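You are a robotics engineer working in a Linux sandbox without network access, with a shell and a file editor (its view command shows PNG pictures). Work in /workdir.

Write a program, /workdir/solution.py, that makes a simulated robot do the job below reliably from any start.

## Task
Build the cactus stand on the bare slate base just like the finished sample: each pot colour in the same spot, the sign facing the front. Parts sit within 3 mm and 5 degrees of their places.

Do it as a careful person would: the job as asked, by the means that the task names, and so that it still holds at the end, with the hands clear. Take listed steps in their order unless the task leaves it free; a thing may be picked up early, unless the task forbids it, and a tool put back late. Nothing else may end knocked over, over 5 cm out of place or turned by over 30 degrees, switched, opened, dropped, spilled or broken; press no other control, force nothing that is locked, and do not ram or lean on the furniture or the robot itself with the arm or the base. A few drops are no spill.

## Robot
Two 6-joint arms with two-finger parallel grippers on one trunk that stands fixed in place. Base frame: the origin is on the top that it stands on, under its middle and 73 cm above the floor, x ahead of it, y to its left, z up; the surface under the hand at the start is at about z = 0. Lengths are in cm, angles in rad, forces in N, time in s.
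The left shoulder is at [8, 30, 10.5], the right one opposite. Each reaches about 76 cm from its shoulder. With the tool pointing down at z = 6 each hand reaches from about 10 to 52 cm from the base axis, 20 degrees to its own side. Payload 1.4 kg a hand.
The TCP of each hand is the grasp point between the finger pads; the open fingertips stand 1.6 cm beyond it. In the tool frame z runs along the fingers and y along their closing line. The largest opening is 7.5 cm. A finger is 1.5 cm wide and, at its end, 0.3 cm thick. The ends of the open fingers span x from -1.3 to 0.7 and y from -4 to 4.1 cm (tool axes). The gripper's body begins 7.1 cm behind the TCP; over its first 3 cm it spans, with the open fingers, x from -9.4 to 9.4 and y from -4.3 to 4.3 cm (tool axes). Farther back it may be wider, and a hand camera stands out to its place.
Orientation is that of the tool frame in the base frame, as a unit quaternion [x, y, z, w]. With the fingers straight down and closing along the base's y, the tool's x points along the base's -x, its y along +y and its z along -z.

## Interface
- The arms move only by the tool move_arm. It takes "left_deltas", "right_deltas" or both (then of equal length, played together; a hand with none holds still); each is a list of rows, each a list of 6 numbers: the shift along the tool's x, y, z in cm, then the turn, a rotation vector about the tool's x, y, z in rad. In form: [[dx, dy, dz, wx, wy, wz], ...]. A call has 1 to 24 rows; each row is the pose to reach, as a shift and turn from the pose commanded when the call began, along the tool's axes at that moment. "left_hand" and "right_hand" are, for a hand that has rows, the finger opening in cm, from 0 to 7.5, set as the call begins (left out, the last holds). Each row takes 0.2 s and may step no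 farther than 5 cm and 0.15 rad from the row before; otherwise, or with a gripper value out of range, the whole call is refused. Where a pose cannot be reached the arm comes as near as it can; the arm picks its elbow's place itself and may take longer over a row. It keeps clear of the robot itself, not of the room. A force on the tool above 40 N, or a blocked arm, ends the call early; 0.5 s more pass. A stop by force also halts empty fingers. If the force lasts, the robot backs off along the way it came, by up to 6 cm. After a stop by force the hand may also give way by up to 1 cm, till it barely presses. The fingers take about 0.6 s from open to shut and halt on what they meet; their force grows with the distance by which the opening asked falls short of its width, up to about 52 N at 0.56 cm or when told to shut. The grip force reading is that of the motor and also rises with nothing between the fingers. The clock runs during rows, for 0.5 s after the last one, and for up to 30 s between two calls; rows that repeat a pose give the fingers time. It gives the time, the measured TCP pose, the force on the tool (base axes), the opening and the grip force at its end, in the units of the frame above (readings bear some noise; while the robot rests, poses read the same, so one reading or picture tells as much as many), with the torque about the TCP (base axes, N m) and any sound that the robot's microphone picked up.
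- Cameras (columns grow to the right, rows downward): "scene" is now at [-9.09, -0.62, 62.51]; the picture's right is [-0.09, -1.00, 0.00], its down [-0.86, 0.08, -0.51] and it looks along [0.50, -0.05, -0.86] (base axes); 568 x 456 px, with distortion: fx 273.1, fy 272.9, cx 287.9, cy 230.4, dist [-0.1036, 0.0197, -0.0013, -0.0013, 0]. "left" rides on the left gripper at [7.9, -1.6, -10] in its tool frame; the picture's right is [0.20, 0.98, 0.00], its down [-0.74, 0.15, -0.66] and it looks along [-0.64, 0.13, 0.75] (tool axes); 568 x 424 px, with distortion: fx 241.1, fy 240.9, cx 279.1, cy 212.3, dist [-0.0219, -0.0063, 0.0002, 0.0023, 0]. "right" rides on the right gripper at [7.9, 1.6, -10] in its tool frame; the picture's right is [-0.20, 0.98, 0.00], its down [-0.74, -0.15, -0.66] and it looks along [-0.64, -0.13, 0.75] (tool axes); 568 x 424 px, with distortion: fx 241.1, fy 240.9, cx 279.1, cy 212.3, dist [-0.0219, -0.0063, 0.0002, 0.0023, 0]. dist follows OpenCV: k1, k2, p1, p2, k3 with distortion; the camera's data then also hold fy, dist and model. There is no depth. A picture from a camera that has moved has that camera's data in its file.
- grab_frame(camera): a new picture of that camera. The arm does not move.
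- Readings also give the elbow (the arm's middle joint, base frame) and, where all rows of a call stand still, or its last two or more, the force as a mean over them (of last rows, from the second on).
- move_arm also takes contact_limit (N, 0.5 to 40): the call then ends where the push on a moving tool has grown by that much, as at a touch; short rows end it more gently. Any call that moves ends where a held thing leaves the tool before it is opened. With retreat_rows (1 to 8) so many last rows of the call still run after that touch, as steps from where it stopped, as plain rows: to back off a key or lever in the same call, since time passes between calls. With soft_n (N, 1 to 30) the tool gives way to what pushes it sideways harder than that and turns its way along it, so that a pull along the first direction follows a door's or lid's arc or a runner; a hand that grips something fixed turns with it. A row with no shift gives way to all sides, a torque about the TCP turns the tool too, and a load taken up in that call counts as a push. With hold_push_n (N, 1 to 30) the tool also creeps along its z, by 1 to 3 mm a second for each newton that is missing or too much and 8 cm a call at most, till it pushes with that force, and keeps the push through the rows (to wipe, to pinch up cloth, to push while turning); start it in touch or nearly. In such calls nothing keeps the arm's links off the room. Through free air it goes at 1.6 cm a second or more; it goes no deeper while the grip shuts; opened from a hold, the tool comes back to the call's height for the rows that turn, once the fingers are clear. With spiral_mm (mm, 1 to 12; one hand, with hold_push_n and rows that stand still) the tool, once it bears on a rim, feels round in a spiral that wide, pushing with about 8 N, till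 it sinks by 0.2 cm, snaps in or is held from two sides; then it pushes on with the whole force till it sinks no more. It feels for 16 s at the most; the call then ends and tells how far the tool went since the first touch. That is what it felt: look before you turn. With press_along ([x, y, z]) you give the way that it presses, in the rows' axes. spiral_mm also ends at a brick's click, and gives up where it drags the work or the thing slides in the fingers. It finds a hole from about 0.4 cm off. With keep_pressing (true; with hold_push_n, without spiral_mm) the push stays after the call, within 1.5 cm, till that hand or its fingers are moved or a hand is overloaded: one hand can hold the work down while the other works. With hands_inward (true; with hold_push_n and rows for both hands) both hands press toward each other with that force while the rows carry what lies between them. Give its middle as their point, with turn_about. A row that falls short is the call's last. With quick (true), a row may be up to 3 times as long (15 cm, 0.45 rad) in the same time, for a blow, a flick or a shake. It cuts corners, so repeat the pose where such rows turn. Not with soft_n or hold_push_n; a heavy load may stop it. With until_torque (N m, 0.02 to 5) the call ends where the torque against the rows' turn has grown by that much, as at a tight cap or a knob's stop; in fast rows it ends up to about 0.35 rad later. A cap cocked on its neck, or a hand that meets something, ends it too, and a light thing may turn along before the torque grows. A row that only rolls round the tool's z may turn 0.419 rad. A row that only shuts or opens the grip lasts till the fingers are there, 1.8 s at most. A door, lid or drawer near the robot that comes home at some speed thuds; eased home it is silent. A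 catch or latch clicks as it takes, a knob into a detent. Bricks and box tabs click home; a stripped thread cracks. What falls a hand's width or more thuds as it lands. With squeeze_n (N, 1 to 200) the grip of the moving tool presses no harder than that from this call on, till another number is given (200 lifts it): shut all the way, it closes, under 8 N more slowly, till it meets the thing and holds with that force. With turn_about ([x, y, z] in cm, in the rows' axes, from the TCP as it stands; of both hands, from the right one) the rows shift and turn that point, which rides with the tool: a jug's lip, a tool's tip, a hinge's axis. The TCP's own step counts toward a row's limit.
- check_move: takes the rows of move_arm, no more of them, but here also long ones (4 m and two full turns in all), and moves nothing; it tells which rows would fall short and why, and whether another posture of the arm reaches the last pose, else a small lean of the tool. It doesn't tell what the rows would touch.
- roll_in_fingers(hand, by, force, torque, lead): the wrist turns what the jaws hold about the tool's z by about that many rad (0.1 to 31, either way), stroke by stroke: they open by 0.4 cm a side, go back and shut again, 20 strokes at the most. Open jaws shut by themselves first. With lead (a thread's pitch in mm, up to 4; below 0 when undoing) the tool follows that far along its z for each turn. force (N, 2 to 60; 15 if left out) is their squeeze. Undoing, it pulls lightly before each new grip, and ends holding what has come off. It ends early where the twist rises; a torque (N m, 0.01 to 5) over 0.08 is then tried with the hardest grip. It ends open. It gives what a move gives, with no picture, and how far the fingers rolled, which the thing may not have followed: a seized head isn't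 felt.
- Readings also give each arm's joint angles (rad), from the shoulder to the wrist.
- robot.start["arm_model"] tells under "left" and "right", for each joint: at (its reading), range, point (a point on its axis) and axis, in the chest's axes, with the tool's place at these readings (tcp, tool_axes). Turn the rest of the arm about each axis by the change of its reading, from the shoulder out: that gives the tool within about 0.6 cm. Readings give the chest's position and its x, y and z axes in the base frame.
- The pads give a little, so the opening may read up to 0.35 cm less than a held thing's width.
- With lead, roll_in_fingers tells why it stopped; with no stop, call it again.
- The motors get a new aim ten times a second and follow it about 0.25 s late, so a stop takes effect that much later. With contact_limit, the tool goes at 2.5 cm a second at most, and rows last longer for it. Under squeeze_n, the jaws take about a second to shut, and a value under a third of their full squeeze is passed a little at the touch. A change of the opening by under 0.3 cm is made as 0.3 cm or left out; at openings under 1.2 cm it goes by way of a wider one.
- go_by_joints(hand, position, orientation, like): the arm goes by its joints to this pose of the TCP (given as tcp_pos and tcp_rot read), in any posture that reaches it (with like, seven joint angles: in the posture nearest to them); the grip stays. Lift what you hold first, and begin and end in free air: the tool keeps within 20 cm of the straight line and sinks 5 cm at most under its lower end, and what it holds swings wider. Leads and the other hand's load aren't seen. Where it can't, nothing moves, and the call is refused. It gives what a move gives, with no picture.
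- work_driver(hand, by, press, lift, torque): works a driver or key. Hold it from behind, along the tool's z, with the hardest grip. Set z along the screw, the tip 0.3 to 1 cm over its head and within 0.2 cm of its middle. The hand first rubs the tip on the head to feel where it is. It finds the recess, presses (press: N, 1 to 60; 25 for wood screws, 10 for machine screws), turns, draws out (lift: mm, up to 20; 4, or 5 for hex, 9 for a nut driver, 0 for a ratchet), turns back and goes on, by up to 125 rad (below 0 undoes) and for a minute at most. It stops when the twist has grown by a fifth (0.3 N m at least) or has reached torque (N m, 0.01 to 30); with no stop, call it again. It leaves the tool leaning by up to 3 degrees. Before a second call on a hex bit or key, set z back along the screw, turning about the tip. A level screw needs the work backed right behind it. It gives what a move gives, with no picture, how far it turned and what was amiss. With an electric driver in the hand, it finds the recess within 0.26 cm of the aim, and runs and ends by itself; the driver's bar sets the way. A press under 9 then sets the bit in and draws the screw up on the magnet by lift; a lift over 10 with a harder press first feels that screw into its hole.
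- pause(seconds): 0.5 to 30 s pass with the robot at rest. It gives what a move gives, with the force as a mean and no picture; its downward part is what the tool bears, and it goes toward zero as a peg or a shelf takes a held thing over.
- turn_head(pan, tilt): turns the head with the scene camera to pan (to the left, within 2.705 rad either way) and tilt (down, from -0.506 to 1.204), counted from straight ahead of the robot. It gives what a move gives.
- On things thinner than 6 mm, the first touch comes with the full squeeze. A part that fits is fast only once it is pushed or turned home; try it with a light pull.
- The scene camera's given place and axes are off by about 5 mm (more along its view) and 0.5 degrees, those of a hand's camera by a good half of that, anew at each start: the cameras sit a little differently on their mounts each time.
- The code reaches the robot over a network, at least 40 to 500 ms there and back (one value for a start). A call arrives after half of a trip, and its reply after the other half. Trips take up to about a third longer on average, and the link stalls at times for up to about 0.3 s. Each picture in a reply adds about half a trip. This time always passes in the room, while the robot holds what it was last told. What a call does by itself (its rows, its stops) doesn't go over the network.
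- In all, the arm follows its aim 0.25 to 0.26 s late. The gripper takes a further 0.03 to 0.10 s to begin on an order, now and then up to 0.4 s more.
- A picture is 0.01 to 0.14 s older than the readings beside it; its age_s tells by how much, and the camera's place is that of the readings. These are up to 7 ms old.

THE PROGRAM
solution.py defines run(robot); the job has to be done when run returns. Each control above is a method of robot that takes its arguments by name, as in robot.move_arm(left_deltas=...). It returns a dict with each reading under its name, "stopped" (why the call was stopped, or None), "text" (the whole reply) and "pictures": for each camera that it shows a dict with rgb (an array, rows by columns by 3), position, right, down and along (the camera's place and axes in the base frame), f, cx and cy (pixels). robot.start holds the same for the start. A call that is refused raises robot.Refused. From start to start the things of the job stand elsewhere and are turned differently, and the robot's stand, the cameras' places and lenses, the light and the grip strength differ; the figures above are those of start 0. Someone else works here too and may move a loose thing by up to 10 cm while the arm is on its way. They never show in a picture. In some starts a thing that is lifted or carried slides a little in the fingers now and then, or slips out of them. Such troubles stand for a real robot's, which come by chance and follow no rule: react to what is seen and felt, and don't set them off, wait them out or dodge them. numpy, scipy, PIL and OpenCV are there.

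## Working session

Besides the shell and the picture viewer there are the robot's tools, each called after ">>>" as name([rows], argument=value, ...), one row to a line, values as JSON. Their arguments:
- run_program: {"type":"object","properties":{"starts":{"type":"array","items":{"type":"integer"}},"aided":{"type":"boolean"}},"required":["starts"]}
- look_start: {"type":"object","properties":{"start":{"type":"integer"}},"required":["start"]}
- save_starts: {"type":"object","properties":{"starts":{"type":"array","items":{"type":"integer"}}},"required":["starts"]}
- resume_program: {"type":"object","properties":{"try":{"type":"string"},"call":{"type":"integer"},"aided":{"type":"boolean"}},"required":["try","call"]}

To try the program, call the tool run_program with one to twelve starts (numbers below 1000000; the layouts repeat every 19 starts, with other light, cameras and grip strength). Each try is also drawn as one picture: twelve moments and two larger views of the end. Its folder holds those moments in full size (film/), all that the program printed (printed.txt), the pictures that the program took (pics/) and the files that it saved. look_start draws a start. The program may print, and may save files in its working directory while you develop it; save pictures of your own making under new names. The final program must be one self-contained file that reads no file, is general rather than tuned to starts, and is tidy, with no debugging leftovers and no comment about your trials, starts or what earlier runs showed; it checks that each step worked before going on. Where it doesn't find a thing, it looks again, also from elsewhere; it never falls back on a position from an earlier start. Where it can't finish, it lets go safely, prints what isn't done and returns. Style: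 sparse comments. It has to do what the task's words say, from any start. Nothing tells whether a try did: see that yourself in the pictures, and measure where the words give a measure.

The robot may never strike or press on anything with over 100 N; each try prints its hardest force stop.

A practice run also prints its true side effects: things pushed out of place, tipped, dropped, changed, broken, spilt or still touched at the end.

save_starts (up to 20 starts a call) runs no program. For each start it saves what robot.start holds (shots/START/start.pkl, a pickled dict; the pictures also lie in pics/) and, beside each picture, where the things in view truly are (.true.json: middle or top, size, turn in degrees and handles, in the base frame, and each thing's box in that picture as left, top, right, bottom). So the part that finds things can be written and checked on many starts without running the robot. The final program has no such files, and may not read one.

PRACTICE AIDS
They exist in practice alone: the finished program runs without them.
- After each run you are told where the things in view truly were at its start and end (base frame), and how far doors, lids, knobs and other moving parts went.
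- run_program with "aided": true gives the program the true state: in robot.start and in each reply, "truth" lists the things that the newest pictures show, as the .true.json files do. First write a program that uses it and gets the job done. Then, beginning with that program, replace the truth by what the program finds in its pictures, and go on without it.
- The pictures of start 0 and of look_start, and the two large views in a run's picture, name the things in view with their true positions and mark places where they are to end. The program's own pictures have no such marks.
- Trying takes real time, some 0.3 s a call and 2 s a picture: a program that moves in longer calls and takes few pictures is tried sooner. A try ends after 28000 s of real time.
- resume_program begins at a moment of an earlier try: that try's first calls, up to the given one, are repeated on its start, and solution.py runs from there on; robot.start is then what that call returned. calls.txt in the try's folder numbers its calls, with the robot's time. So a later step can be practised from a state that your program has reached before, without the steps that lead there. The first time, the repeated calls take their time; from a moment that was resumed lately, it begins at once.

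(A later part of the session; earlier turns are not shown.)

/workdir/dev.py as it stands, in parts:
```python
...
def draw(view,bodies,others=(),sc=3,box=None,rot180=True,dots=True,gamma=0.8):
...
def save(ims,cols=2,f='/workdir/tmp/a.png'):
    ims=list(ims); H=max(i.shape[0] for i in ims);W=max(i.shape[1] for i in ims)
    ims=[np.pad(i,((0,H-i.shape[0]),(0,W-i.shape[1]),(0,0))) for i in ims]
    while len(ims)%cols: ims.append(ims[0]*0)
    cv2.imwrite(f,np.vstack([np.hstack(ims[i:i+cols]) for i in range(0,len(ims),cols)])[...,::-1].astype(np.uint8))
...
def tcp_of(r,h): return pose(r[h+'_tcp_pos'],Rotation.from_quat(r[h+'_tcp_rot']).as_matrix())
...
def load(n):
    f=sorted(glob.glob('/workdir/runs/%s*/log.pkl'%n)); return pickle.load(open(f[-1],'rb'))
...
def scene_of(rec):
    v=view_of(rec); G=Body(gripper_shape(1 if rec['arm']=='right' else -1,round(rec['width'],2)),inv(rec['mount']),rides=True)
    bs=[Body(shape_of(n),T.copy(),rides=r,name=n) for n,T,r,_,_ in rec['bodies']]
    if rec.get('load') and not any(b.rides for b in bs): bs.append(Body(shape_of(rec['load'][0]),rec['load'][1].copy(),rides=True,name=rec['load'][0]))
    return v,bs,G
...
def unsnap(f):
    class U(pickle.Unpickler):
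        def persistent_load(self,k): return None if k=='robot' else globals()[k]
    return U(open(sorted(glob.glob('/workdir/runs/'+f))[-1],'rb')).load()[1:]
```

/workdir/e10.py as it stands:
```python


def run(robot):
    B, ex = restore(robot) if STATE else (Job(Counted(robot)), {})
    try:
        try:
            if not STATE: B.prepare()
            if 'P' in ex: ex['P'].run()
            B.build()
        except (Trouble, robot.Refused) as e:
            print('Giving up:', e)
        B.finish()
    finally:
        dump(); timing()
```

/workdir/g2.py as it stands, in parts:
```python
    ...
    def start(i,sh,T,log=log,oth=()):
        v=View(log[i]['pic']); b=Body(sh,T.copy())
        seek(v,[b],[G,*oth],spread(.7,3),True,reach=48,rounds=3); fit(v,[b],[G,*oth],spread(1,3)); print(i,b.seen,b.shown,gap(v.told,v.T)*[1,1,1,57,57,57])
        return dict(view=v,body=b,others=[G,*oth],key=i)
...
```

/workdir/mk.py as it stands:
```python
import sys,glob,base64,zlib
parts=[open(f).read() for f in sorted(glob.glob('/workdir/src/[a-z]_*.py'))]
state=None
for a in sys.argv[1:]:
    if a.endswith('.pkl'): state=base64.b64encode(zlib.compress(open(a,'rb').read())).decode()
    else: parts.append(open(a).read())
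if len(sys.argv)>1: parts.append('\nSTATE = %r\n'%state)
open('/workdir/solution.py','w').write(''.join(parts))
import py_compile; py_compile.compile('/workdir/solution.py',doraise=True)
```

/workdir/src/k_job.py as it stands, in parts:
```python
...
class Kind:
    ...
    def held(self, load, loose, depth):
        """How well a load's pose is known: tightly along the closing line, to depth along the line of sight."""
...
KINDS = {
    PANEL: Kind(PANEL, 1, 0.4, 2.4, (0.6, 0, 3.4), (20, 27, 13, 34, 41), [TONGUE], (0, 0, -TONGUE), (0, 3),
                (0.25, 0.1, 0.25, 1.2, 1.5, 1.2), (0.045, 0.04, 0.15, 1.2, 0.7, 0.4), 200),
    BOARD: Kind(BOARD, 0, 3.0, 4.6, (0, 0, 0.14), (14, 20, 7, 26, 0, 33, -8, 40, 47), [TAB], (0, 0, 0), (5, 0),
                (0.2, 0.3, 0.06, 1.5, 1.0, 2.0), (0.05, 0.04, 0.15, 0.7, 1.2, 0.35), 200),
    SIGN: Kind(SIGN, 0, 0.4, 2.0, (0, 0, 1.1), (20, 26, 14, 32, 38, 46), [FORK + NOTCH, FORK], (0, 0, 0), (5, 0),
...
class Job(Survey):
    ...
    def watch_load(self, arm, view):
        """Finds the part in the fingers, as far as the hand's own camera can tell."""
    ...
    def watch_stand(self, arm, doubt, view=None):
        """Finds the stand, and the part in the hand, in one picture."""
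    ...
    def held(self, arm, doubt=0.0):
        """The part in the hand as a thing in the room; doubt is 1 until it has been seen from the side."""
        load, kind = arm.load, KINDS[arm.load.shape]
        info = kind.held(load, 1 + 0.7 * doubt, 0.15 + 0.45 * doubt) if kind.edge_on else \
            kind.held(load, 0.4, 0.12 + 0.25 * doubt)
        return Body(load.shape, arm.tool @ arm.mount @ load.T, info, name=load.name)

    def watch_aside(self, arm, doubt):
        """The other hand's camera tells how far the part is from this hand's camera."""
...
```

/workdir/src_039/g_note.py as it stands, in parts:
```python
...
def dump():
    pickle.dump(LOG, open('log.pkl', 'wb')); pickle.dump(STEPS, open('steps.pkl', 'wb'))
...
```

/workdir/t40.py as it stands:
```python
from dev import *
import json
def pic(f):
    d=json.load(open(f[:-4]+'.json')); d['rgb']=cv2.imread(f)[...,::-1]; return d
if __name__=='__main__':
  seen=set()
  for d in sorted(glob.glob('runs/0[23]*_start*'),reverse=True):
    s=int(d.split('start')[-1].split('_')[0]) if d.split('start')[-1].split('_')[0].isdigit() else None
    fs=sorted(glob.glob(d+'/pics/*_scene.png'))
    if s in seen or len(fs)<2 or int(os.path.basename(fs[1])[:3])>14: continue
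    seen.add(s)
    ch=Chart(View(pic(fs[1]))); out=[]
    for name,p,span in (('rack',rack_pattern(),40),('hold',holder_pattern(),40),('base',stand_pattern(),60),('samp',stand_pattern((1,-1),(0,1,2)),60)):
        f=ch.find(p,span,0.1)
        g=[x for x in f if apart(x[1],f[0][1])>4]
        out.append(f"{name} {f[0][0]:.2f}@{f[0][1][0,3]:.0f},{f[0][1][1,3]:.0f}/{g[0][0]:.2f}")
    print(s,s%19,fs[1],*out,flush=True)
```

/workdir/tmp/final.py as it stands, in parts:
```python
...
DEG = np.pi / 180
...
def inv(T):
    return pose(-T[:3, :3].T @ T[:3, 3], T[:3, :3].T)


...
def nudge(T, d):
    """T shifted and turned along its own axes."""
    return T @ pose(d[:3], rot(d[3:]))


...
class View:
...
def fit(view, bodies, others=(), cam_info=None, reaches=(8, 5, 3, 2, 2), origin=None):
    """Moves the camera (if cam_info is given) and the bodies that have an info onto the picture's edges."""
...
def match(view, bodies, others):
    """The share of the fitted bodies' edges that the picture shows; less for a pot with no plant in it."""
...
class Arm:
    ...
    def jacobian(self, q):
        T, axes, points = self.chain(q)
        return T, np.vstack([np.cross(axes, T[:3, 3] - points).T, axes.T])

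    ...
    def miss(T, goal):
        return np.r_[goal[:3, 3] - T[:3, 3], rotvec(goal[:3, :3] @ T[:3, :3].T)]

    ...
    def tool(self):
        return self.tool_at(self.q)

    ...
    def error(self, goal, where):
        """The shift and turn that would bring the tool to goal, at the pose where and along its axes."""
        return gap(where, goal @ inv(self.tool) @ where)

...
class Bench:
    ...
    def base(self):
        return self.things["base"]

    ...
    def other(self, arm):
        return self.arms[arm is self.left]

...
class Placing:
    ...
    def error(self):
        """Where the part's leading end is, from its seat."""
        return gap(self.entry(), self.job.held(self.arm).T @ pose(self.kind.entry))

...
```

View /workdir/tmp/a.png

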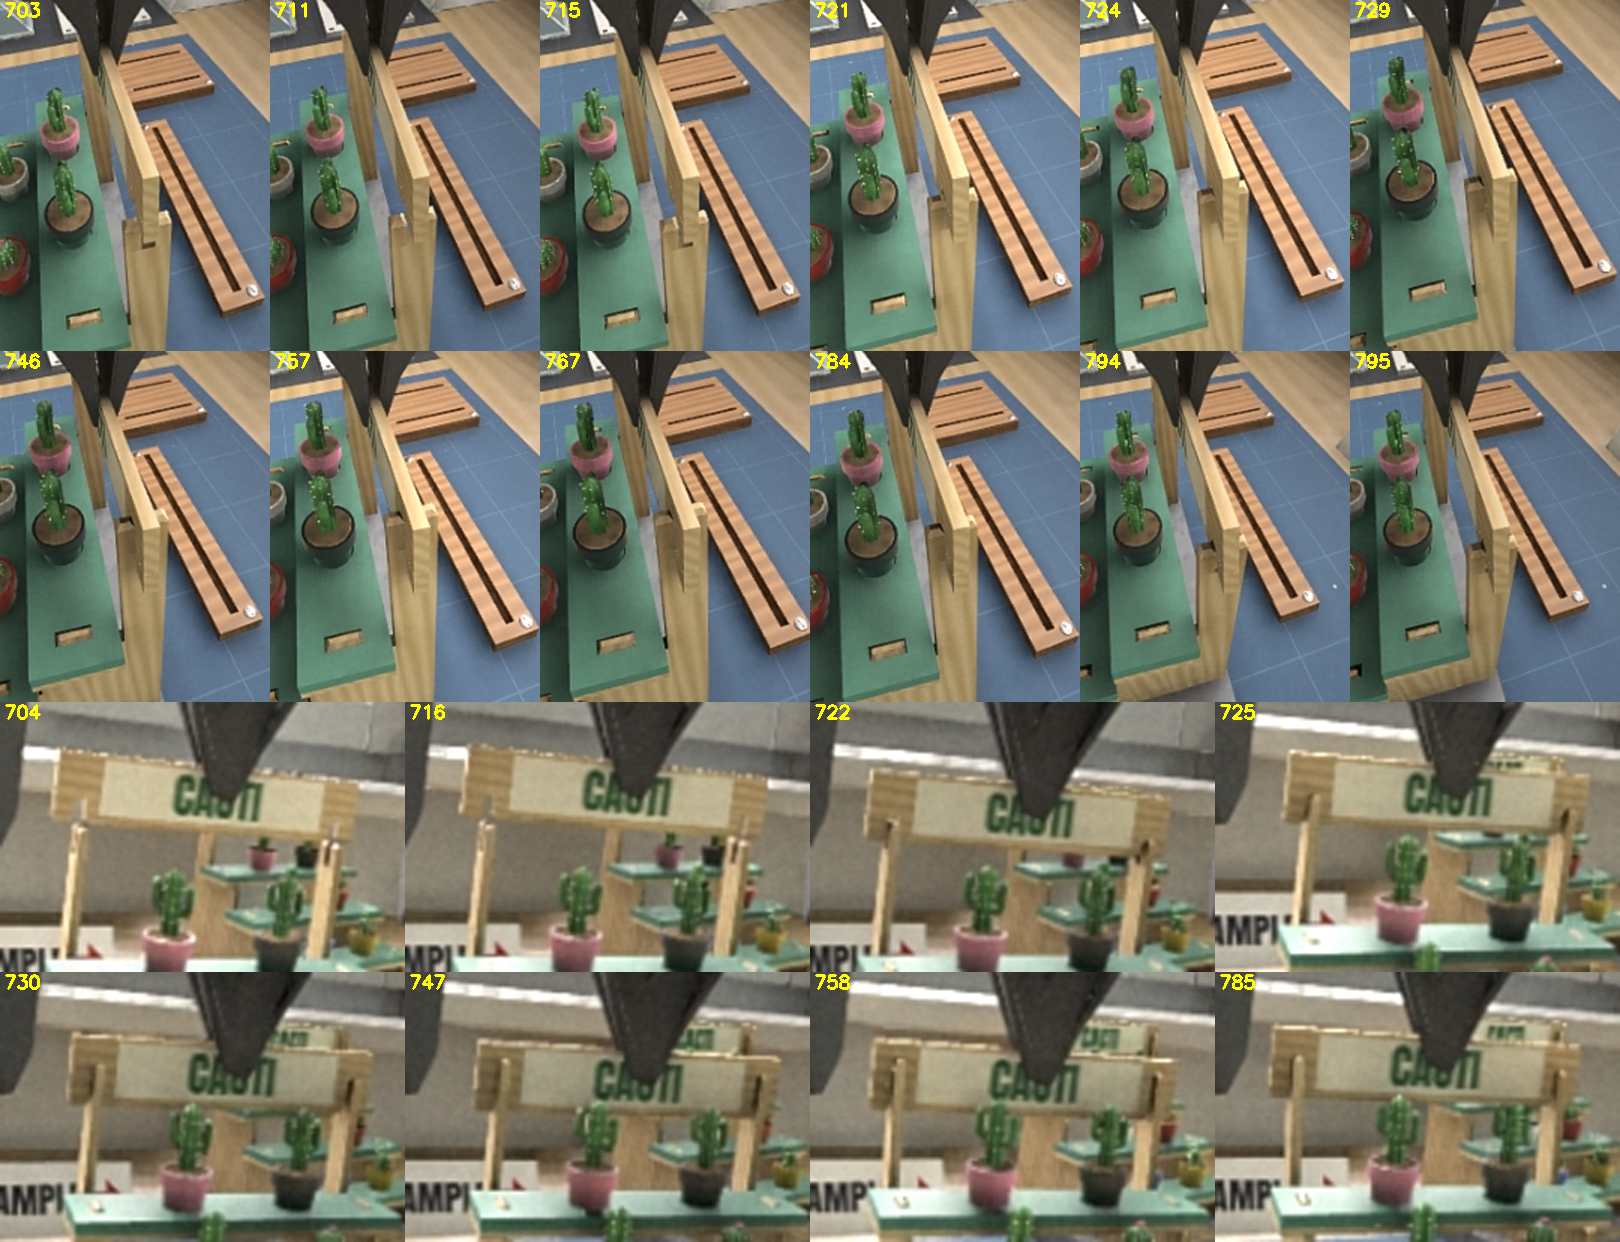

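```bash
cd /workdir && cp solution.py final_039.py && python mk.py x_dev.py e10.py && tail -5 solution.py
```

```text
        B.finish()
    finally:
        dump(); timing()

STATE = None
```

>>> run_program(starts=[179,171,180,182])

```text
start 179: the program ran to its end; ended at 888 s after 700 calls; force stops 0; side effects: none; picture: runs/040_start179/film.png
truly, at the start (base frame, cm): bare slate base middle [30.1, -5.9, 0.8], turned -93.0 degrees; stepped side panel middle [44.8, 14.5, 7.2], turned -90.0 degrees; stepped side panel middle [44.8, 9.5, 7.2], turned -90.0 degrees; plant shelf board middle [13.3, 14.0, 0.4], turned 178.0 degrees; plant shelf board middle [17.3, -5.7, 0.4], turned -101.0 degrees; plant shelf board middle [29.6, 10.9, 0.4], turned -146.0 degrees; red-potted cactus middle [23.0, -16.8, 1.5], turned -68.0 degrees; pink-potted cactus middle [11.8, -20.2, 2.3], turned -81.0 degrees; yellow-potted cactus middle [28.4, -17.6, 1.7], turned -58.0 degrees; blue-potted cactus middle [22.7, -21.3, 1.5], turned -73.0 degrees; black-potted cactus middle [37.1, -19.2, 2.3], turned -74.0 degrees; white-potted cactus middle [35.5, -25.6, 2.0], turned -55.0 degrees; little shop sign middle [41.5, -2.5, 1.7], turned -90.0 degrees; white eaves frame middle [42.3, 30.5, 0.4], turned -90.0 degrees; gold finial middle [41.6, 40.5, 1.3], turned 90.0 degrees; glazed roof middle [27.3, 31.0, 3.2], turned -90.0 degrees
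truly, at the end (base frame, cm): bare slate base middle [30.1, -5.9, 0.8], turned -93.0 degrees; stepped side panel middle [31.0, -0.1, 7.5], turned -93.0 degrees; stepped side panel middle [30.4, -11.7, 7.5], turned -93.0 degrees; plant shelf board middle [26.8, -5.7, 4.0], turned 87.0 degrees; plant shelf board middle [33.1, -6.0, 8.8], turned -93.0 degrees; plant shelf board middle [29.9, -5.9, 6.4], turned 87.0 degrees; red-potted cactus middle [29.8, -8.2, 7.8], turned -78.0 degrees; pink-potted cactus middle [33.3, -3.6, 11.0], turned -113.0 degrees; yellow-potted cactus middle [26.6, -8.1, 5.6], turned -88.0 degrees; blue-potted cactus middle [26.9, -3.3, 5.4], turned -104.0 degrees; black-potted cactus middle [33.0, -8.5, 11.0], turned -96.0 degrees; white-potted cactus middle [30.0, -3.5, 8.3], turned -67.0 degrees; little shop sign middle [35.5, -6.2, 13.6], turned -93.0 degrees; brick plinth middle [29.5, 47.0, 1.0], turned -90.0 degrees; brown mailer left lid wing middle [28.3, -55.5, 0.2], turned to 0.0 degrees (shut 90.0, open 0.0); brown mailer left back ear middle [19.5, -54.5, 0.2], turned to 0.0 degrees (shut 90.0, open 0.0)
truly, parts that move: brown mailer left lid wing turns from 90 (shut) to 0 (open) degrees: 0 at the start, 0 to 0 on the way, 0 at the end; brown mailer left back ear turns from 90 (shut) to 0 (open) degrees: 0 at the start, 0 to 0 on the way, 0 at the end
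low left pot: the pot 9 isn't where it was
The stand is built.
wall 1352 cpu 207 {'go_by_joints': (2, 1), 'check_move': (166, 172), 'move_arm': (346, 650), 'turn_head': (4, 3), 'grab_frame': (182, 292)}

start 171: the program ran to its end; ended at 972 s after 760 calls; force stops 0; side effects: none; picture: runs/040_start171/film.png
truly, at the start (base frame, cm): bare slate base middle [25.5, -10.6, 0.8], turned -88.0 degrees; stepped side panel middle [44.8, 9.5, 7.2], turned -90.0 degrees; stepped side panel middle [44.8, 4.5, 7.2], turned -90.0 degrees; plant shelf board middle [8.3, -7.2, 0.4], turned 98.0 degrees; plant shelf board middle [26.4, 5.5, 0.4], turned -59.0 degrees; plant shelf board middle [34.9, 7.5, 0.4], turned -84.0 degrees; red-potted cactus middle [19.4, -23.7, 1.5], turned -116.0 degrees; pink-potted cactus middle [15.0, -17.7, 2.3], turned -87.0 degrees; yellow-potted cactus middle [28.0, -26.0, 1.7], turned -133.0 degrees; blue-potted cactus middle [30.2, -30.9, 1.5], turned -61.0 degrees; black-potted cactus middle [37.3, -18.5, 2.3], turned -165.0 degrees; white-potted cactus middle [35.6, -27.3, 2.0], turned -75.0 degrees; little shop sign middle [41.5, -7.5, 1.7], turned -90.0 degrees; white eaves frame middle [42.3, 25.5, 0.4], turned -90.0 degrees; gold finial middle [41.6, 35.5, 1.3], turned 90.0 degrees; glazed roof middle [27.3, 26.0, 3.2], turned -90.0 degrees
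truly, at the end (base frame, cm): bare slate base middle [25.5, -10.6, 0.8], turned -88.0 degrees; stepped side panel middle [25.9, -4.8, 7.5], turned -88.0 degrees; stepped side panel middle [26.3, -16.4, 7.5], turned -88.0 degrees; plant shelf board middle [22.1, -10.8, 4.0], turned 92.0 degrees; plant shelf board middle [28.5, -10.5, 8.8], turned -88.0 degrees; plant shelf board middle [25.3, -10.6, 6.4], turned -88.0 degrees; red-potted cactus middle [25.3, -13.1, 7.8], turned -80.0 degrees; pink-potted cactus middle [28.5, -8.1, 11.0], turned -101.0 degrees; yellow-potted cactus middle [22.1, -13.2, 5.6], turned -123.0 degrees; blue-potted cactus middle [22.0, -8.4, 5.4], turned -58.0 degrees; black-potted cactus middle [28.6, -12.9, 11.0], turned 155.0 degrees; white-potted cactus middle [25.3, -8.3, 8.3], turned -78.0 degrees; little shop sign middle [30.9, -10.4, 13.6], turned -88.0 degrees; green cactus kit middle [24.3, -43.0, 0.9], turned -88.0 degrees; brick plinth middle [29.5, 42.0, 1.0], turned -90.0 degrees; orange crate kit middle [32.3, -43.0, 0.9], turned -88.0 degrees
truly, parts that move: brown mailer left lid wing turns from 90 (shut) to 0 (open) degrees: 0 at the start, 0 to 0 on the way, 0 at the end
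The stand is built.
wall 1457 cpu 214 {'go_by_joints': (2, 1), 'check_move': (175, 162), 'move_arm': (375, 727), 'turn_head': (3, 2), 'grab_frame': (205, 325)}

start 180: the program ran to its end; ended at 1023 s after 754 calls; force stops 0; side effects: none; picture: runs/040_start180/film.png
truly, at the start (base frame, cm): bare slate base middle [29.5, -7.9, 0.8], turned -81.0 degrees; stepped side panel middle [44.8, 9.5, 7.2], turned -90.0 degrees; stepped side panel middle [44.8, 4.5, 7.2], turned -90.0 degrees; plant shelf board middle [13.4, 10.2, 0.4], turned -111.0 degrees; plant shelf board middle [24.0, 11.1, 0.4], turned -63.0 degrees; plant shelf board middle [13.9, -14.9, 0.4], turned 146.0 degrees; red-potted cactus middle [20.0, -23.1, 1.5], turned 122.0 degrees; pink-potted cactus middle [19.5, -31.6, 2.3], turned -64.0 degrees; yellow-potted cactus middle [27.0, -19.3, 1.7], turned -56.0 degrees; blue-potted cactus middle [36.9, -27.8, 1.5], turned -81.0 degrees; black-potted cactus middle [35.9, -23.6, 2.3], turned -62.0 degrees; white-potted cactus middle [27.5, -34.5, 2.0], turned -29.0 degrees; little shop sign middle [41.5, -7.5, 1.7], turned -90.0 degrees; white eaves frame middle [42.3, 25.5, 0.4], turned -90.0 degrees; gold finial middle [41.6, 35.5, 1.3], turned 90.0 degrees; finished sample stand middle [49.2, -32.7, 7.5], turned -71.0 degrees
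truly, at the end (base frame, cm): bare slate base middle [29.5, -7.9, 0.8], turned -81.0 degrees; stepped side panel middle [29.2, -2.1, 7.5], turned -81.0 degrees; stepped side panel middle [31.0, -13.5, 7.5], turned -81.0 degrees; plant shelf board middle [26.2, -8.4, 4.0], turned -81.0 degrees; plant shelf board middle [32.5, -7.4, 8.8], turned -81.0 degrees; plant shelf board middle [29.4, -7.9, 6.4], turned 99.0 degrees; red-potted cactus middle [29.7, -10.3, 7.8], turned 137.0 degrees; pink-potted cactus middle [32.1, -5.1, 11.0], turned 34.0 degrees; yellow-potted cactus middle [26.5, -10.8, 5.6], turned -72.0 degrees; blue-potted cactus middle [25.8, -6.1, 5.4], turned -73.0 degrees; black-potted cactus middle [32.9, -9.8, 11.0], turned -64.0 degrees; white-potted cactus middle [29.0, -5.5, 8.3], turned 3.0 degrees; little shop sign middle [34.8, -7.1, 13.6], turned -81.0 degrees; green cactus kit middle [24.3, -43.0, 0.9], turned -88.0 degrees; orange crate kit middle [32.3, -43.0, 0.9], turned -88.0 degrees; brick plinth middle [29.5, 42.0, 1.0], turned -90.0 degrees
truly, parts that move: brown mailer left lid wing turns from 90 (shut) to 0 (open) degrees: 0 at the start, 0 to 0 on the way, 0 at the end; brown mailer left inner wall turns from 90 (shut) to 0 (open) degrees: 0 at the start, 0 to 0 on the way, 0 at the end
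right panel: the panel 2 isn't where it was
The stand is built.
wall 1621 cpu 277 {'go_by_joints': (2, 1), 'check_move': (169, 188), 'move_arm': (373, 758), 'turn_head': (4, 3), 'grab_frame': (206, 367)}

start 182: the program ran to its end; ended at 997 s after 773 calls; force stops 0; side effects: none; picture: runs/040_start182/film.png
truly, at the start (base frame, cm): bare slate base middle [31.5, -10.8, 0.8], turned -84.0 degrees; stepped side panel middle [44.8, 9.5, 7.2], turned -90.0 degrees; stepped side panel middle [44.8, 4.5, 7.2], turned -90.0 degrees; plant shelf board middle [25.7, 6.2, 0.4], turned 61.0 degrees; plant shelf board middle [35.0, 9.6, 0.4], turned 94.0 degrees; plant shelf board middle [12.7, -2.7, 0.4], turned 127.0 degrees; red-potted cactus middle [12.5, -14.1, 1.5], turned 113.0 degrees; pink-potted cactus middle [14.0, -27.1, 2.3], turned -71.0 degrees; yellow-potted cactus middle [17.0, -22.7, 1.7], turned -82.0 degrees; blue-potted cactus middle [41.9, -22.9, 1.5], turned -78.0 degrees; black-potted cactus middle [43.1, -18.7, 2.3], turned -22.0 degrees; white-potted cactus middle [23.2, -30.6, 2.0], turned -6.0 degrees; little shop sign middle [41.5, -7.5, 1.7], turned -90.0 degrees; white eaves frame middle [42.3, 25.5, 0.4], turned -90.0 degrees; gold finial middle [41.6, 35.5, 1.3], turned 90.0 degrees; finished sample stand middle [46.0, -36.2, 7.5], turned -109.0 degrees
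truly, at the end (base frame, cm): bare slate base middle [31.5, -10.8, 0.8], turned -84.0 degrees; stepped side panel middle [31.5, -4.9, 7.5], turned -84.0 degrees; stepped side panel middle [32.6, -16.5, 7.5], turned -84.0 degrees; plant shelf board middle [34.5, -10.5, 8.8], turned 95.0 degrees; plant shelf board middle [31.3, -10.8, 6.4], turned 95.0 degrees; plant shelf board middle [28.1, -11.1, 4.0], turned 95.0 degrees; red-potted cactus middle [31.5, -13.2, 7.8], turned 88.0 degrees; pink-potted cactus middle [34.2, -8.1, 11.0], turned -46.0 degrees; yellow-potted cactus middle [28.3, -13.5, 5.6], turned -21.0 degrees; blue-potted cactus middle [27.8, -8.7, 5.4], turned -81.0 degrees; black-potted cactus middle [34.7, -12.9, 11.0], turned -51.0 degrees; white-potted cactus middle [31.0, -8.4, 8.3], turned 35.0 degrees; little shop sign middle [36.8, -10.3, 13.6], turned -85.0 degrees; green cactus kit middle [24.3, -43.0, 0.9], turned -88.0 degrees; brick plinth middle [29.5, 42.0, 1.0], turned -90.0 degrees; orange crate kit middle [32.3, -43.0, 0.9], turned -88.0 degrees
truly, parts that move: brown mailer left lid wing turns from 90 (shut) to 0 (open) degrees: 0 at the start, 0 to 0 on the way, 0 at the end
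right panel: the right arm stopped: it fell short
The stand is built.
wall 1485 cpu 257 {'go_by_joints': (3, 2), 'check_move': (187, 184), 'move_arm': (381, 713), 'turn_head': (4, 3), 'grab_frame': (198, 299)}
```

```bash
cd /workdir && ls runs/040_start179/*.pkl | tail -4; grep -n "snapshot.*_sign\|snapshot.* sign" -A60 runs/040_start179/log.txt | cut -d- -f2- | cut -c1-170 | head -64; cat src/j_place.py | grep -n "note\|snapshot"; grep -n "note(" src/k_job.py | cut -c1-200
```

```text
runs/040_start179/snap_628_sign.pkl
runs/040_start179/snap_649_hover.pkl
runs/040_start179/snap_695_end.pkl
runs/040_start179/steps.pkl
374:368 snapshot 628 sign 
369 plan ('sign',) sign r cost=1.42 lean=20. turn=0.
370 part sign r score=0.93 d=[-0.14,-0.16,0.04,0.15,0.,0.05] n=180.
371 part sign r score=0.93 d=[0.04,-0.,0.04,-0.1,0.1,-0.01] n=176.
372 settle r k=0. e=[0.05,-0.02,-0.08,-0.11,0.08,-0.07]
373 part sign r score=0.9 d=[-0.06,-0.05,-0.01,0.1,0.01,-0.04] n=171.
374 settle r k=2. e=[0.02,0.03,0.01,0.27,-0.22,-0.35]
375 grip r w=0.29 e=[0.03,0.03,0.01,0.27,-0.22,-0.35] f=[0.5,-0.6,0.9]
376 load r score=0.95 loose=0.1 d=[-0.05,0.01,0.,-0.06,0.12,-0.46] n=120. w=0.29
377 load r score=0.87 loose=0.1 d=[-0.03,0.01,0.,-0.,-0.17,-0.49] n=120. w=0.29
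378 stand r score=0.78 d=[0.03,-0.06,0.04,-0.17,-0.04,0.16] sd=[0.04,0.07,0.04] lean=[-0.08,0.19]
379 aside l score=0.84 s2=0.88 d=[0.,0.15,-0.1,-0.11,-0.,0.05] sd=[0.02,0.06,0.02] n=125.
380 snapshot 649 hover 
381 load r score=0.86 loose=0.1 d=[-0.02,0.,-0.,0.01,-0.04,-0.33] n=115. w=0.29
382 stand r score=0.79 d=[0.08,-0.01,0.03,0.09,-0.17,-0.09] sd=[0.04,0.06,0.04] lean=[0.13,0.28]
383 aside l score=0.77 s2=0.88 d=[0.,-0.06,0.03,-0.08,-0.,0.03] sd=[0.02,0.02,0.01] n=252.
384 settle r k=0. e=[0.1,0.02,0.09,0.44,-0.54,-0.1]
385 settle r k=6. e=[0.07,0.02,0.09,0.34,-0.29,-0.49]
386 load r score=0.86 loose=0.1 d=[-0.02,0.,-0.,0.03,-0.15,-0.43] n=119. w=0.29
387 stand r score=0.8 d=[-0.02,-0.01,-0.07,-0.07,0.08,-0.03] sd=[0.04,0.06,0.04] lean=[0.18,0.3]
388 aside l score=0.71 s2=0.88 d=[0.,0.02,-0.,0.14,-0.,0.04] sd=[0.02,0.03,0.02] n=249.
389 settle r k=0. e=[0.07,0.01,0.01,0.1,-0.1,-0.44]
390 settle r k=8. e=[0.09,0.,0.02,0.12,-0.15,-0.37]
391 load r score=0.85 loose=0.1 d=[-0.02,0.,0.,0.,-0.1,-0.35] n=118. w=0.29
392 stand r score=0.78 d=[-0.,0.02,0.,0.02,-0.01,0.01] sd=[0.04,0.06,0.04] lean=[0.24,0.28]
393 aside l score=0.78 s2=0.88 d=[0.,-0.02,0.01,0.08,-0.,0.04] sd=[0.02,0.02,0.02] n=251.
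394 settle r k=0. e=[0.09,0.03,0.01,0.06,-0.21,-0.44]
395 settle r k=3. e=[-0.03,0.,-0.,0.13,0.06,0.13]
396 aligned r e=[0.01,-0.02,2.4,0.11,-0.35,-0.13] f=[0.3,0.6,0.9]
397 tap r e=[0.02,-0.,1.79,-0.54,0.44,-0.11] f=[-1.4,0.1,1.1]
398 load r score=0.89 loose=0.1 d=[-0.02,0.,0.,0.,-0.11,-0.39] n=108. w=0.29
399 stand r score=0.77 d=[-0.04,0.03,0.04,0.07,-0.02,-0.05] sd=[0.04,0.05,0.03] lean=[0.26,0.33]
400 aside l score=0.83 s2=0.87 d=[0.,-0.02,-0.03,0.59,-0.,0.03] sd=[0.02,0.03,0.02] n=226.
401 settle r k=0. e=[-0.05,-0.,0.18,-0.35,-0.07,-0.22]
402 aligned r e=[0.03,-0.01,1.21,0.59,-0.22,0.23] f=[6.,3.5,3.3]
403 tap r e=[0.,-0.04,0.72,0.14,0.31,0.24] f=[-3.2,-1.9,-0.9]
404 load r score=0.75 loose=0.1 d=[-0.02,0.,-0.,0.02,-0.05,-0.28] n=87. w=0.29
405 stand r score=0.77 d=[0.04,-0.2,-0.16,-0.55,-0.03,0.13] sd=[0.04,0.05,0.03] lean=[0.15,-0.22]
406 aside l score=0.84 s2=0.85 d=[0.,0.01,0.21,-0.09,0.,-0.01] sd=[0.02,0.03,0.02] n=187.
407 press r e=[0.01,-0.11,0.21,0.45,0.77,0.29] f=[0.5,0.,6.8]
408 load r score=0.87 loose=0.1 d=[-0.05,0.,-0.01,0.09,-0.16,-0.39] n=100. w=0.29
409 stand r score=0.77 d=[-0.1,0.02,-0.03,-0.,0.28,0.09] sd=[0.04,0.05,0.03] lean=[-0.62,-0.62]
410 aside l score=0.87 s2=0.87 d=[-0.,-0.02,-0.02,-0.27,0.01,-0.01] sd=[0.02,0.03,0.02] n=197.
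411 press r e=[-0.02,-0.12,0.19,0.3,0.13,0.14] f=[-0.7,-0.7,12.9]
412 stand r score=0.76 d=[0.1,0.16,0.11,0.48,-0.21,-0.02] sd=[0.04,0.07,0.05] lean=[-0.9,-0.48]
413 placed sign r ok=1. score=0.79 d=[-0.,-0.05,-0.04,0.92,-0.09,0.17] n=173.
414 snapshot 695 end 
415 stand r score=0.85 d=[-0.21,-0.24,-0.05,-0.15,0.24,-0.31] sd=[0.06,0.05,0.03] lean=[-0.3,-0.47]
416 placed pot 11 r ok=1. score=0.92 d=[-0.02,0.04,0.07,-0.38,-0.17,-0.] n=111.
417 placed pot 7 r ok=1. score=0.73 d=[-0.02,0.07,-0.01,0.14,-0.15,-0.] n=98.
418 placed pot 10 r ok=1. score=0.93 d=[-0.04,0.05,0.03,-0.19,-0.51,0.] n=111.
419 placed pot 8 r ok=1. score=0.88 d=[-0.02,0.07,0.01,-0.36,-0.24,-0.] n=107.
420 placed pot 14 r ok=1. score=0.92 d=[0.05,-0.02,0.07,0.29,-0.22,-0.] n=106.
421 placed pot 6 r ok=1. score=0.95 d=[-0.03,0.,0.08,-0.28,-0.48,0.] n=98.
422 placed sign r ok=1. score=0.95 d=[0.17,0.02,-0.07,-0.43,-0.06,0.1] n=179.
50:        note(tag, self.arm, e=self.error() * [1, 1, 1, 57, 57, 57], f=self.arm.force)  #DEBUG
113:                snapshot(self.job, "hover", P=self)  #DEBUG
160:        note("part " + part.name, arm, view, [part], score=score, d=gap(before, part.T) * [1, 1, 1, 57, 57, 57], n=part.shown)  #DEBUG
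195:        note("grip", arm, w=arm.width, e=gap(inv(grasp), within) * [1, 1, 1, 57, 57, 57], f=arm.force)  #DEBUG
220:        note("load", arm, view, [load], score=best[0], loose=loose, d=gap(before, load.T) * [1, 1, 1, 57, 57, 57], n=load.shown, w=arm.width)  #DEBUG
255:        note("stand", arm, view, self.frame_parts(), score=self.score, d=gap(before, self.base.T) * [1, 1, 1, 57, 57, 57], sd=np.sqrt(np.diag(view.cov))[:3],  #DEBUG
271:            note("aside fails", helper, view, [part] + self.frame_parts(), s2=self.score)  #DEBUG
280:        note("aside", helper, view, [part] + self.frame_parts(), score=score, s2=self.score, d=gap(before, part.T) * [1, 1, 1, 57, 57, 57], sd=np.sqrt(np.diag(part.cov))[:3], n=part.shown)  #DEBUG
332:        note(f"relay {part.name}", plan.arm, cost=plan.cost, opening=plan.opening, z=plan.grasp[:3, 2], to=T[:2, 3])  #DEBUG
361:                        note(f"plan {place} {part.name}", plan.arm, cost=plan.cost, lean=np.arccos(-plan.grasp[2, 2]) / DEG, turn=plan.turn / DEG)  #DEBUG
369:                note("BLOCKED")  #DEBUG
388:            note("placed " + part.name, arm, view, [seen], ok=place in good, score=score, d=off * [1, 1, 1, 57, 57, 57], n=seen.shown)  #DEBUG
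427:                note(f"TROUBLE {trouble}")  #DEBUG
454:                    note(f"TROUBLE {trouble}")  #DEBUG
```

```bash
cd /workdir && cat > replay.py <<'EOF'
from t40 import *
import io
OUT=sys.stdout
def setup(snap='040_start179/snap_649_hover.pkl'):
    job,ex=unsnap(snap); P=ex['P']
    for A in job.arms: A.force=A.torque=np.zeros(3)
    return job,P
def serve(arm,f):
    p=pic(f); v=View(p); nominal=inv(arm.told)@arm.lens.told if not hasattr(arm,'m0') else arm.m0
    T=v.told@inv(arm.m0); q=arm.motor.copy()
    for _ in range(30):
        C,J=arm.jacobian(q); q=q+np.linalg.lstsq(J,arm.miss(C,T),rcond=None)[0].clip(-.3,.3)
    arm.motor=q
    def picture():
        w=View(p); w.T=arm.tool@arm.mount; return w
    arm.picture=picture
def prep(job,d):
    st=pickle.load(open('shots/8/start.pkl','rb'))
    for A in job.arms:
        A.m0=inv(tcp_of(st,A.name))@View(st['pictures'][A.name]).told
SEQ=[(697,700),(703,704),(711,712),(715,716),(721,722),(724,725),(729,730),(746,747),(757,758),(767,768),(784,785)]
if __name__=='__main__':
    job,P=setup(); d='runs/039_start179/pics/'; prep(job,d); arm=P.arm; H=job.other(arm)
    arm.load.T=arm.taken[1].copy()
    serve(arm,d+'694_right.png'); job.watch_load(arm,arm.picture())
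    for k,(r,l) in enumerate(SEQ):
        print('---',r); serve(arm,d+f'{r}_right.png'); serve(H,d+f'{l}_left.png')
        job.watch_stand(arm,1.0 if k==0 else 0.1); ok=job.watch_aside(arm,1.0 if k==0 else doubt); doubt=0.0 if ok else 1.0
        print('error',P.error()*[1,1,1,57,57,57],'tool z',arm.tool[2,3].round(2),'base',job.base.T[:3,3])
    pickle.dump(LOG,open('tmp/log.pkl','wb'))
EOF
python replay.py
```

```text
--- 697
error [ 0.103  0.058  3.223 -0.719  0.032 -0.309] tool z 18.38 base [31.675 -5.676 -0.02 ]
--- 703
error [-0.148  0.145  2.324  0.239 -0.002  0.583] tool z 17.46 base [31.77  -5.769 -0.005]
--- 711
error [ 0.033 -0.127  2.369 -0.331 -0.644 -0.531] tool z 17.5 base [31.731 -5.805 -0.031]
--- 715
error [-0.04   0.038  2.405  0.445 -0.385 -0.086] tool z 17.52 base [31.687 -5.733 -0.031]
--- 721
error [-0.008 -0.049  1.902  0.152 -0.432 -0.216] tool z 16.58 base [31.629 -5.696 -0.002]
--- 724
error [-0.041 -0.042  1.911 -0.059  0.2   -0.087] tool z 16.19 base [31.605 -5.745 -0.051]
--- 729
error [ 0.096 -0.066  1.876  0.215  0.844  0.931] tool z 15.67 base [31.661 -5.758 -0.005]
--- 746
error [ 0.038 -0.082  1.829 -0.15  -0.28   0.055] tool z 15.3 base [31.61  -5.697  0.005]
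--- 757
error [ 0.051 -0.228  1.868 -0.016 -0.178  0.155] tool z 15.11 base [31.709 -5.812 -0.071]
--- 767
error [ 0.058 -0.286  1.883  0.223  0.495  0.13 ] tool z 15.09 base [31.593 -5.644 -0.07 ]
--- 784
error [ 0.047  2.914  1.841  0.155 -0.165  0.025] tool z 15.72 base [31.6   -5.617  0.013]
```

```bash
cd /workdir && cat log.txt | cut -c1-150 | sed -n 10,40p; python - <<'EOF'
from dev import *
L=pickle.load(open('tmp/log.pkl','rb'))
idx=[i for i,r in enumerate(L) if r['tag']=='aside'][3:9]
ims=[]
for i in idx:
    v,bs,G=scene_of(L[i]); im=draw(v,bs[:1],bs[1:]+[G],sc=5,box='auto'); cv2.putText(im,str(i),(5,20),0,.7,(255,255,0),2); ims.append(im)
save(ims,3)
EOF
```

```text
9 aside l score=0.79 s2=0.87 d=[0.,-0.05,-0.01,-0.11,-0.,0.05] sd=[0.02,0.02,0.02] n=248.
10 load r score=0.87 loose=0.1 d=[-0.02,0.,-0.,0.02,-0.1,-0.42] n=119. w=0.29
11 stand r score=0.79 d=[-0.05,0.07,-0.,0.05,0.02,0.08] sd=[0.04,0.06,0.04] lean=[0.33,0.32]
12 aside l score=0.74 s2=0.87 d=[0.,0.02,0.01,0.39,-0.,0.04] sd=[0.02,0.02,0.02] n=250.
13 load r score=0.88 loose=0.1 d=[-0.02,0.,-0.,0.04,-0.16,-0.44] n=111. w=0.29
14 stand r score=0.79 d=[-0.06,0.03,0.03,0.05,-0.04,0.04] sd=[0.04,0.05,0.04] lean=[0.25,0.29]
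15 aside l score=0.82 s2=0.88 d=[0.,-0.02,0.47,-0.23,0.,-0.] sd=[0.02,0.04,0.01] n=235.
16 load r score=0.67 loose=0.1 d=[-0.04,0.,-0.,0.02,0.06,-0.35] n=87. w=0.29
17 stand r score=0.8 d=[-0.02,-0.05,-0.05,-0.12,0.06,0.01] sd=[0.04,0.05,0.03] lean=[0.12,0.17]
18 aside l score=0.6 s2=0.87 d=[0.,0.,0.36,0.1,0.,-0.] sd=[0.02,0.05,0.02] n=211.
19 load r score=0.47 loose=0.1 d=[0.06,-0.,0.,-0.07,0.02,0.55] n=111. w=0.29
20 stand r score=0.76 d=[0.06,-0.01,0.05,0.03,-0.09,-0.11] sd=[0.04,0.05,0.03] lean=[0.09,0.01]
21 aside l score=0.57 s2=0.87 d=[0.,-0.04,0.54,0.87,0.,-0.] sd=[0.02,0.06,0.02] n=184.
22 load r score=0.4 loose=0.1 d=[0.,0.,0.,0.,0.,0.] n=91. w=0.29
23 stand r score=0.77 d=[-0.05,0.06,0.01,-0.14,-0.1,-0.63] sd=[0.04,0.05,0.03] lean=[-0.06,-0.39]
24 aside l score=0.57 s2=0.86 d=[0.,-0.01,0.35,-0.08,0.,0.] sd=[0.02,0.08,0.02] n=185.
25 load r score=0.4 loose=0.1 d=[0.,0.,0.,0.,0.,0.] n=93. w=0.29
26 stand r score=0.76 d=[0.11,-0.11,-0.08,-0.32,0.1,-0.05] sd=[0.04,0.05,0.03] lean=[-0.38,-1.13]
27 aside l score=0.57 s2=0.79 d=[0.,-0.03,0.12,-0.86,0.,0.] sd=[0.02,0.1,0.02] n=185.
28 load r score=0.4 loose=0.1 d=[0.,0.,0.,0.,0.,0.] n=95. w=0.29
29 stand r score=0.73 d=[-0.13,0.16,0.,0.07,0.21,0.02] sd=[0.04,0.05,0.03] lean=[-1.89,-2.08]
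30 aside l score=0.53 s2=0.8 d=[-0.,-0.01,-0.01,-0.17,0.,0.] sd=[0.02,0.11,0.02] n=176.
31 load r score=0.4 loose=0.1 d=[0.,0.,0.,0.,0.,0.] n=95. w=0.29
32 stand r score=0.79 d=[0.,0.03,0.08,-0.05,-0.49,0.09] sd=[0.04,0.05,0.04] lean=[-2.87,-2.79]
33 aside l score=0.61 s2=0.87 d=[-0.,3.12,-0.53,0.41,0.,-0.] sd=[0.02,0.18,0.02] n=173.
```

View /workdir/tmp/a.png

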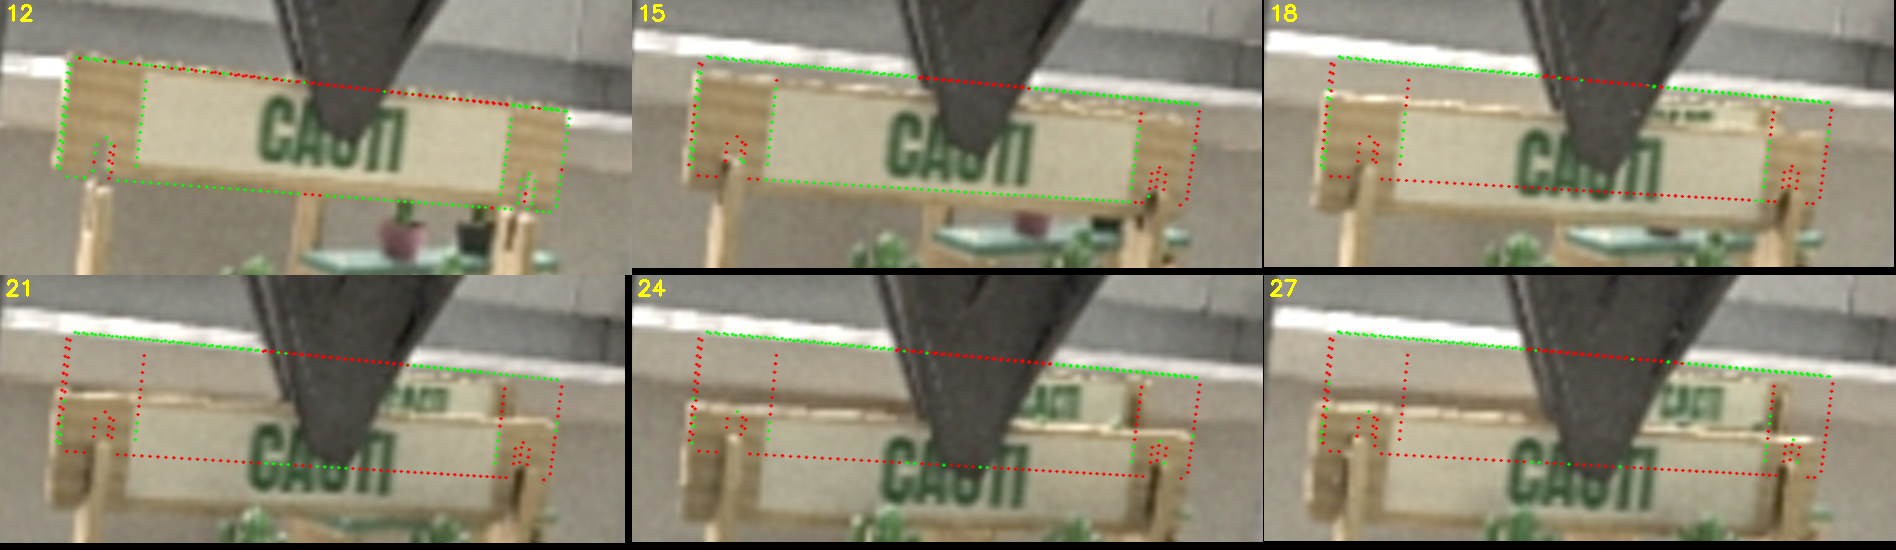

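```bash
cd /workdir; cat > t50.py <<'EOF'
from dev import *
def own_score(rec,T,slack=None):
    v,bs,G=scene_of(rec); b=bs[0]; b.T=T.copy()
    b.info=KINDS[b.shape].held(b,0.1,0.02)
    fit(v,[b],[G],None,(3,2)); return match(v,[b],[G])
rows=[]
for d in sorted(glob.glob('runs/03[78]*')+glob.glob('runs/040*')):
    L=pickle.load(open(d+'/log.pkl','rb')); last=None; first=True
    for i,r in enumerate(L):
        if r['tag']=='load': last=r
        if r['tag']=='grip': first=True
        if r['tag']=='aside':
            dd=np.array(r['kw']['d'])/[1,1,1,57,57,57]; T=last['bodies'][0][1]; name=last['bodies'][0][0].split()[0]
            big=np.linalg.norm(dd[:3])>0.17 or np.abs(dd[3:]).max()>1.5*DEG
            rows.append((d[5:],i,name,first,r['kw']['score'],dd,*((own_score(last,T),own_score(last,nudge(T,dd))) if big else (0,0)))); first=False
pickle.dump(rows,open('tmp/aside.pkl','wb'))
for name in ('panel','pot','sign'):
  for first in (True,False):
    R=[r for r in rows if r[2]==name and r[3]==first]; n=np.array([np.linalg.norm(r[5][:3]) for r in R])
    print(name,first,len(R),'shift',np.percentile(n,[50,90,99,100]),'score',np.percentile([r[4] for r in R],[0,5,50]))
    for r in sorted(R,key=lambda r:-np.linalg.norm(r[5][:3]))[:9]: print('   ',r[0],r[1],f'{r[4]:.2f}',(r[5]*[1,1,1,57,57,57]).round(2),f'own {r[6]:.2f}->{r[7]:.2f}')
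EOF
python t50.py
```

```text
panel True 56 shift [0.156 0.441 0.887 0.986] score [0.643 0.692 0.791]
    040_start179 69 0.79 [-0.91  0.   -0.39  0.01  0.91  0.03] own 0.84->0.42
    037_start141 73 0.69 [-0.69 -0.   -0.42  0.   -2.06  0.03] own 0.77->0.42
    038_start137 74 0.75 [-0.12 -0.   -0.76 -0.01  4.12 -0.07] own 0.48->0.67
    038_start134 75 0.86 [-0.2   0.   -0.49 -0.    1.17 -0.02] own 0.70->0.82
    038_start149 40 0.68 [-0.23  0.   -0.4   0.   -1.08  0.01] own 0.60->0.73
    038_start134 39 0.76 [-0.22  0.   -0.4   0.02  2.41  0.02] own 0.67->0.90
    038_start152 70 0.79 [ 0.27 -0.   -0.33 -0.01 -0.11  0.  ] own 0.86->0.89
    038_start142 75 0.84 [ 0.39  0.   -0.03 -0.   -1.67  0.01] own 0.78->0.66
    037_start146 76 0.88 [ 0.3   0.    0.21 -0.01 -1.43  0.01] own 0.64->0.79
panel False 224 shift [0.065 0.153 0.332 0.801] score [0.207 0.651 0.765]
    040_start179 78 0.81 [ 0.76 -0.    0.24 -0.02  0.06 -0.05] own 0.40->0.86
    037_start141 77 0.73 [ 0.72 -0.    0.14  0.02  2.   -0.06] own 0.32->0.73
    038_start143 98 0.77 [-0.32 -0.    0.08 -0.01  0.69 -0.  ] own 0.71->0.87
    038_start143 93 0.71 [ 0.32  0.   -0.07  0.01 -0.25  0.02] own 0.90->0.72
    038_start137 78 0.86 [-0.27  0.   -0.    0.    0.76 -0.02] own 0.62->0.87
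    038_start143 49 0.81 [-0.    0.    0.24  0.02 -0.04 -0.01] own 0.72->0.76
    037_start136 42 0.75 [-0.02  0.01  0.23  0.03 -0.47 -0.03] own 0.71->0.77
    038_start142 79 0.74 [-0.22  0.   -0.02 -0.    0.4  -0.01] own 0.70->0.86
    038_start163 79 0.69 [ 0.2   0.   -0.05  0.01 -0.2   0.  ] own 0.80->0.90
pot True 166 shift [0.127 0.304 0.451 0.591] score [0.375 0.532 0.813]
    037_start146 268 0.70 [ 0.51  0.   -0.3   0.02 -0.02 -0.  ] own 0.90->0.62
    038_start137 218 0.82 [-0.38 -0.    0.26  0.06 -0.01 -0.  ] own 0.85->0.64
    037_start138 263 0.90 [ 0.38 -0.   -0.23 -0.01  0.01 -0.  ] own 0.88->0.64
    038_start134 187 0.80 [-0.36  0.    0.24 -0.07 -0.01 -0.  ] own 0.72->0.71
    037_start139 283 0.83 [ 0.35  0.01 -0.25 -0.01  0.06  0.  ] own 0.93->0.94
    037_start150 362 0.84 [ 0.35  0.   -0.21 -0.02  0.02  0.  ] own 0.88->0.78
    038_start145 264 0.87 [ 0.34 -0.02 -0.17 -0.07 -0.06  0.  ] own 0.84->0.71
    038_start138 258 0.85 [ 0.32 -0.01 -0.19  0.02 -0.02  0.  ] own 0.90->0.70
    037_start144 281 0.76 [ 0.33  0.   -0.18  0.04 -0.04 -0.  ] own 0.86->0.72
pot False 584 shift [0.026 0.083 0.269 0.799] score [-0.289  0.     0.733]
    038_start143 231 0.85 [-0.69 -0.01  0.39  0.04  0.01 -0.  ] own 0.84->0.74
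    038_start145 303 0.75 [-0.33 -0.01  0.21  0.02 -0.02 -0.  ] own 0.88->0.83
    037_start138 272 0.84 [-0.28 -0.    0.18  0.02 -0.03  0.  ] own 0.88->0.87
    037_start133 337 0.76 [-0.26 -0.    0.16 -0.01  0.01 -0.  ] own 0.83->0.94
    038_start138 267 0.87 [-0.25  0.    0.15  0.11 -0.02 -0.  ] own 0.87->0.87
    038_start142 278 0.62 [-0.24 -0.    0.15  0.01 -0.01  0.  ] own 0.82->0.79
    037_start150 476 0.57 [-0.23 -0.    0.14  0.02  0.01 -0.  ] own 0.93->0.95
    040_start180 255 0.70 [-0.22 -0.    0.14  0.   -0.02  0.  ] own 0.84->0.90
    037_start144 315 0.65 [-0.19 -0.    0.11 -0.    0.04 -0.  ] own 0.88->0.81
sign True 30 shift [0.304 0.582 1.084 1.163] score [0.605 0.695 0.841]
    037_start138 626 0.67 [ 0.    1.02 -0.56 -0.5   0.    0.01] own 0.16->0.19
    037_start138 403 0.61 [-0.   -0.8   0.38 -0.79  0.    0.01] own 0.37->0.29
    037_start147 462 0.79 [ 0.    0.57  0.58 -0.38 -0.   -0.02] own 0.61->0.53
    038_start157 416 0.80 [ 0.    0.39 -0.4   1.78 -0.    0.04] own 0.69->0.81
    040_start180 379 0.76 [ 0.    0.44 -0.27  0.54  0.    0.02] own 0.69->0.57
    038_start142 395 0.86 [ 0.    0.34 -0.38  0.46 -0.    0.04] own 0.84->0.80
    037_start150 514 0.85 [-0.01 -0.26 -0.42 -0.62  0.    0.05] own 0.74->0.68
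    037_start136 393 0.96 [ 0.    0.37 -0.22  0.8   0.    0.01] own 0.83->0.75
    037_start147 395 0.79 [ 0.    0.24 -0.34 -0.11  0.    0.02] own 0.77->0.74
sign False 313 shift [0.104 0.994 1.564 2.945] score [0.203 0.309 0.776]
    037_start138 850 0.49 [ 0.    2.53 -1.51 -0.2   0.01 -0.03] own 0.30->0.53
    037_start138 860 0.47 [ 0.    2.51 -1.52  0.08  0.   -0.06] own 0.15->0.30
    037_start138 817 0.32 [-0.   -1.49  0.55  0.19 -0.    0.05] own 0.16->0.21
    037_start138 646 0.62 [ 0.   -1.16  1.09 -0.57  0.01  0.  ] own 0.22->0.20
    037_start138 991 0.36 [-0.   -1.28  0.49  1.46 -0.    0.03] own 0.30->0.24
    037_start138 978 0.32 [ 0.    1.2  -0.56  0.94  0.   -0.02] own 0.33->0.32
    037_start138 869 0.36 [ 0.   -1.15  0.63  0.33 -0.   -0.  ] own 0.30->0.25
    037_start138 829 0.45 [ 0.    1.05 -0.76 -0.2  -0.    0.01] own 0.07->0.10
    037_start138 761 0.35 [ 0.    1.15 -0.56  1.77  0.   -0.01] own 0.22->0.19
```

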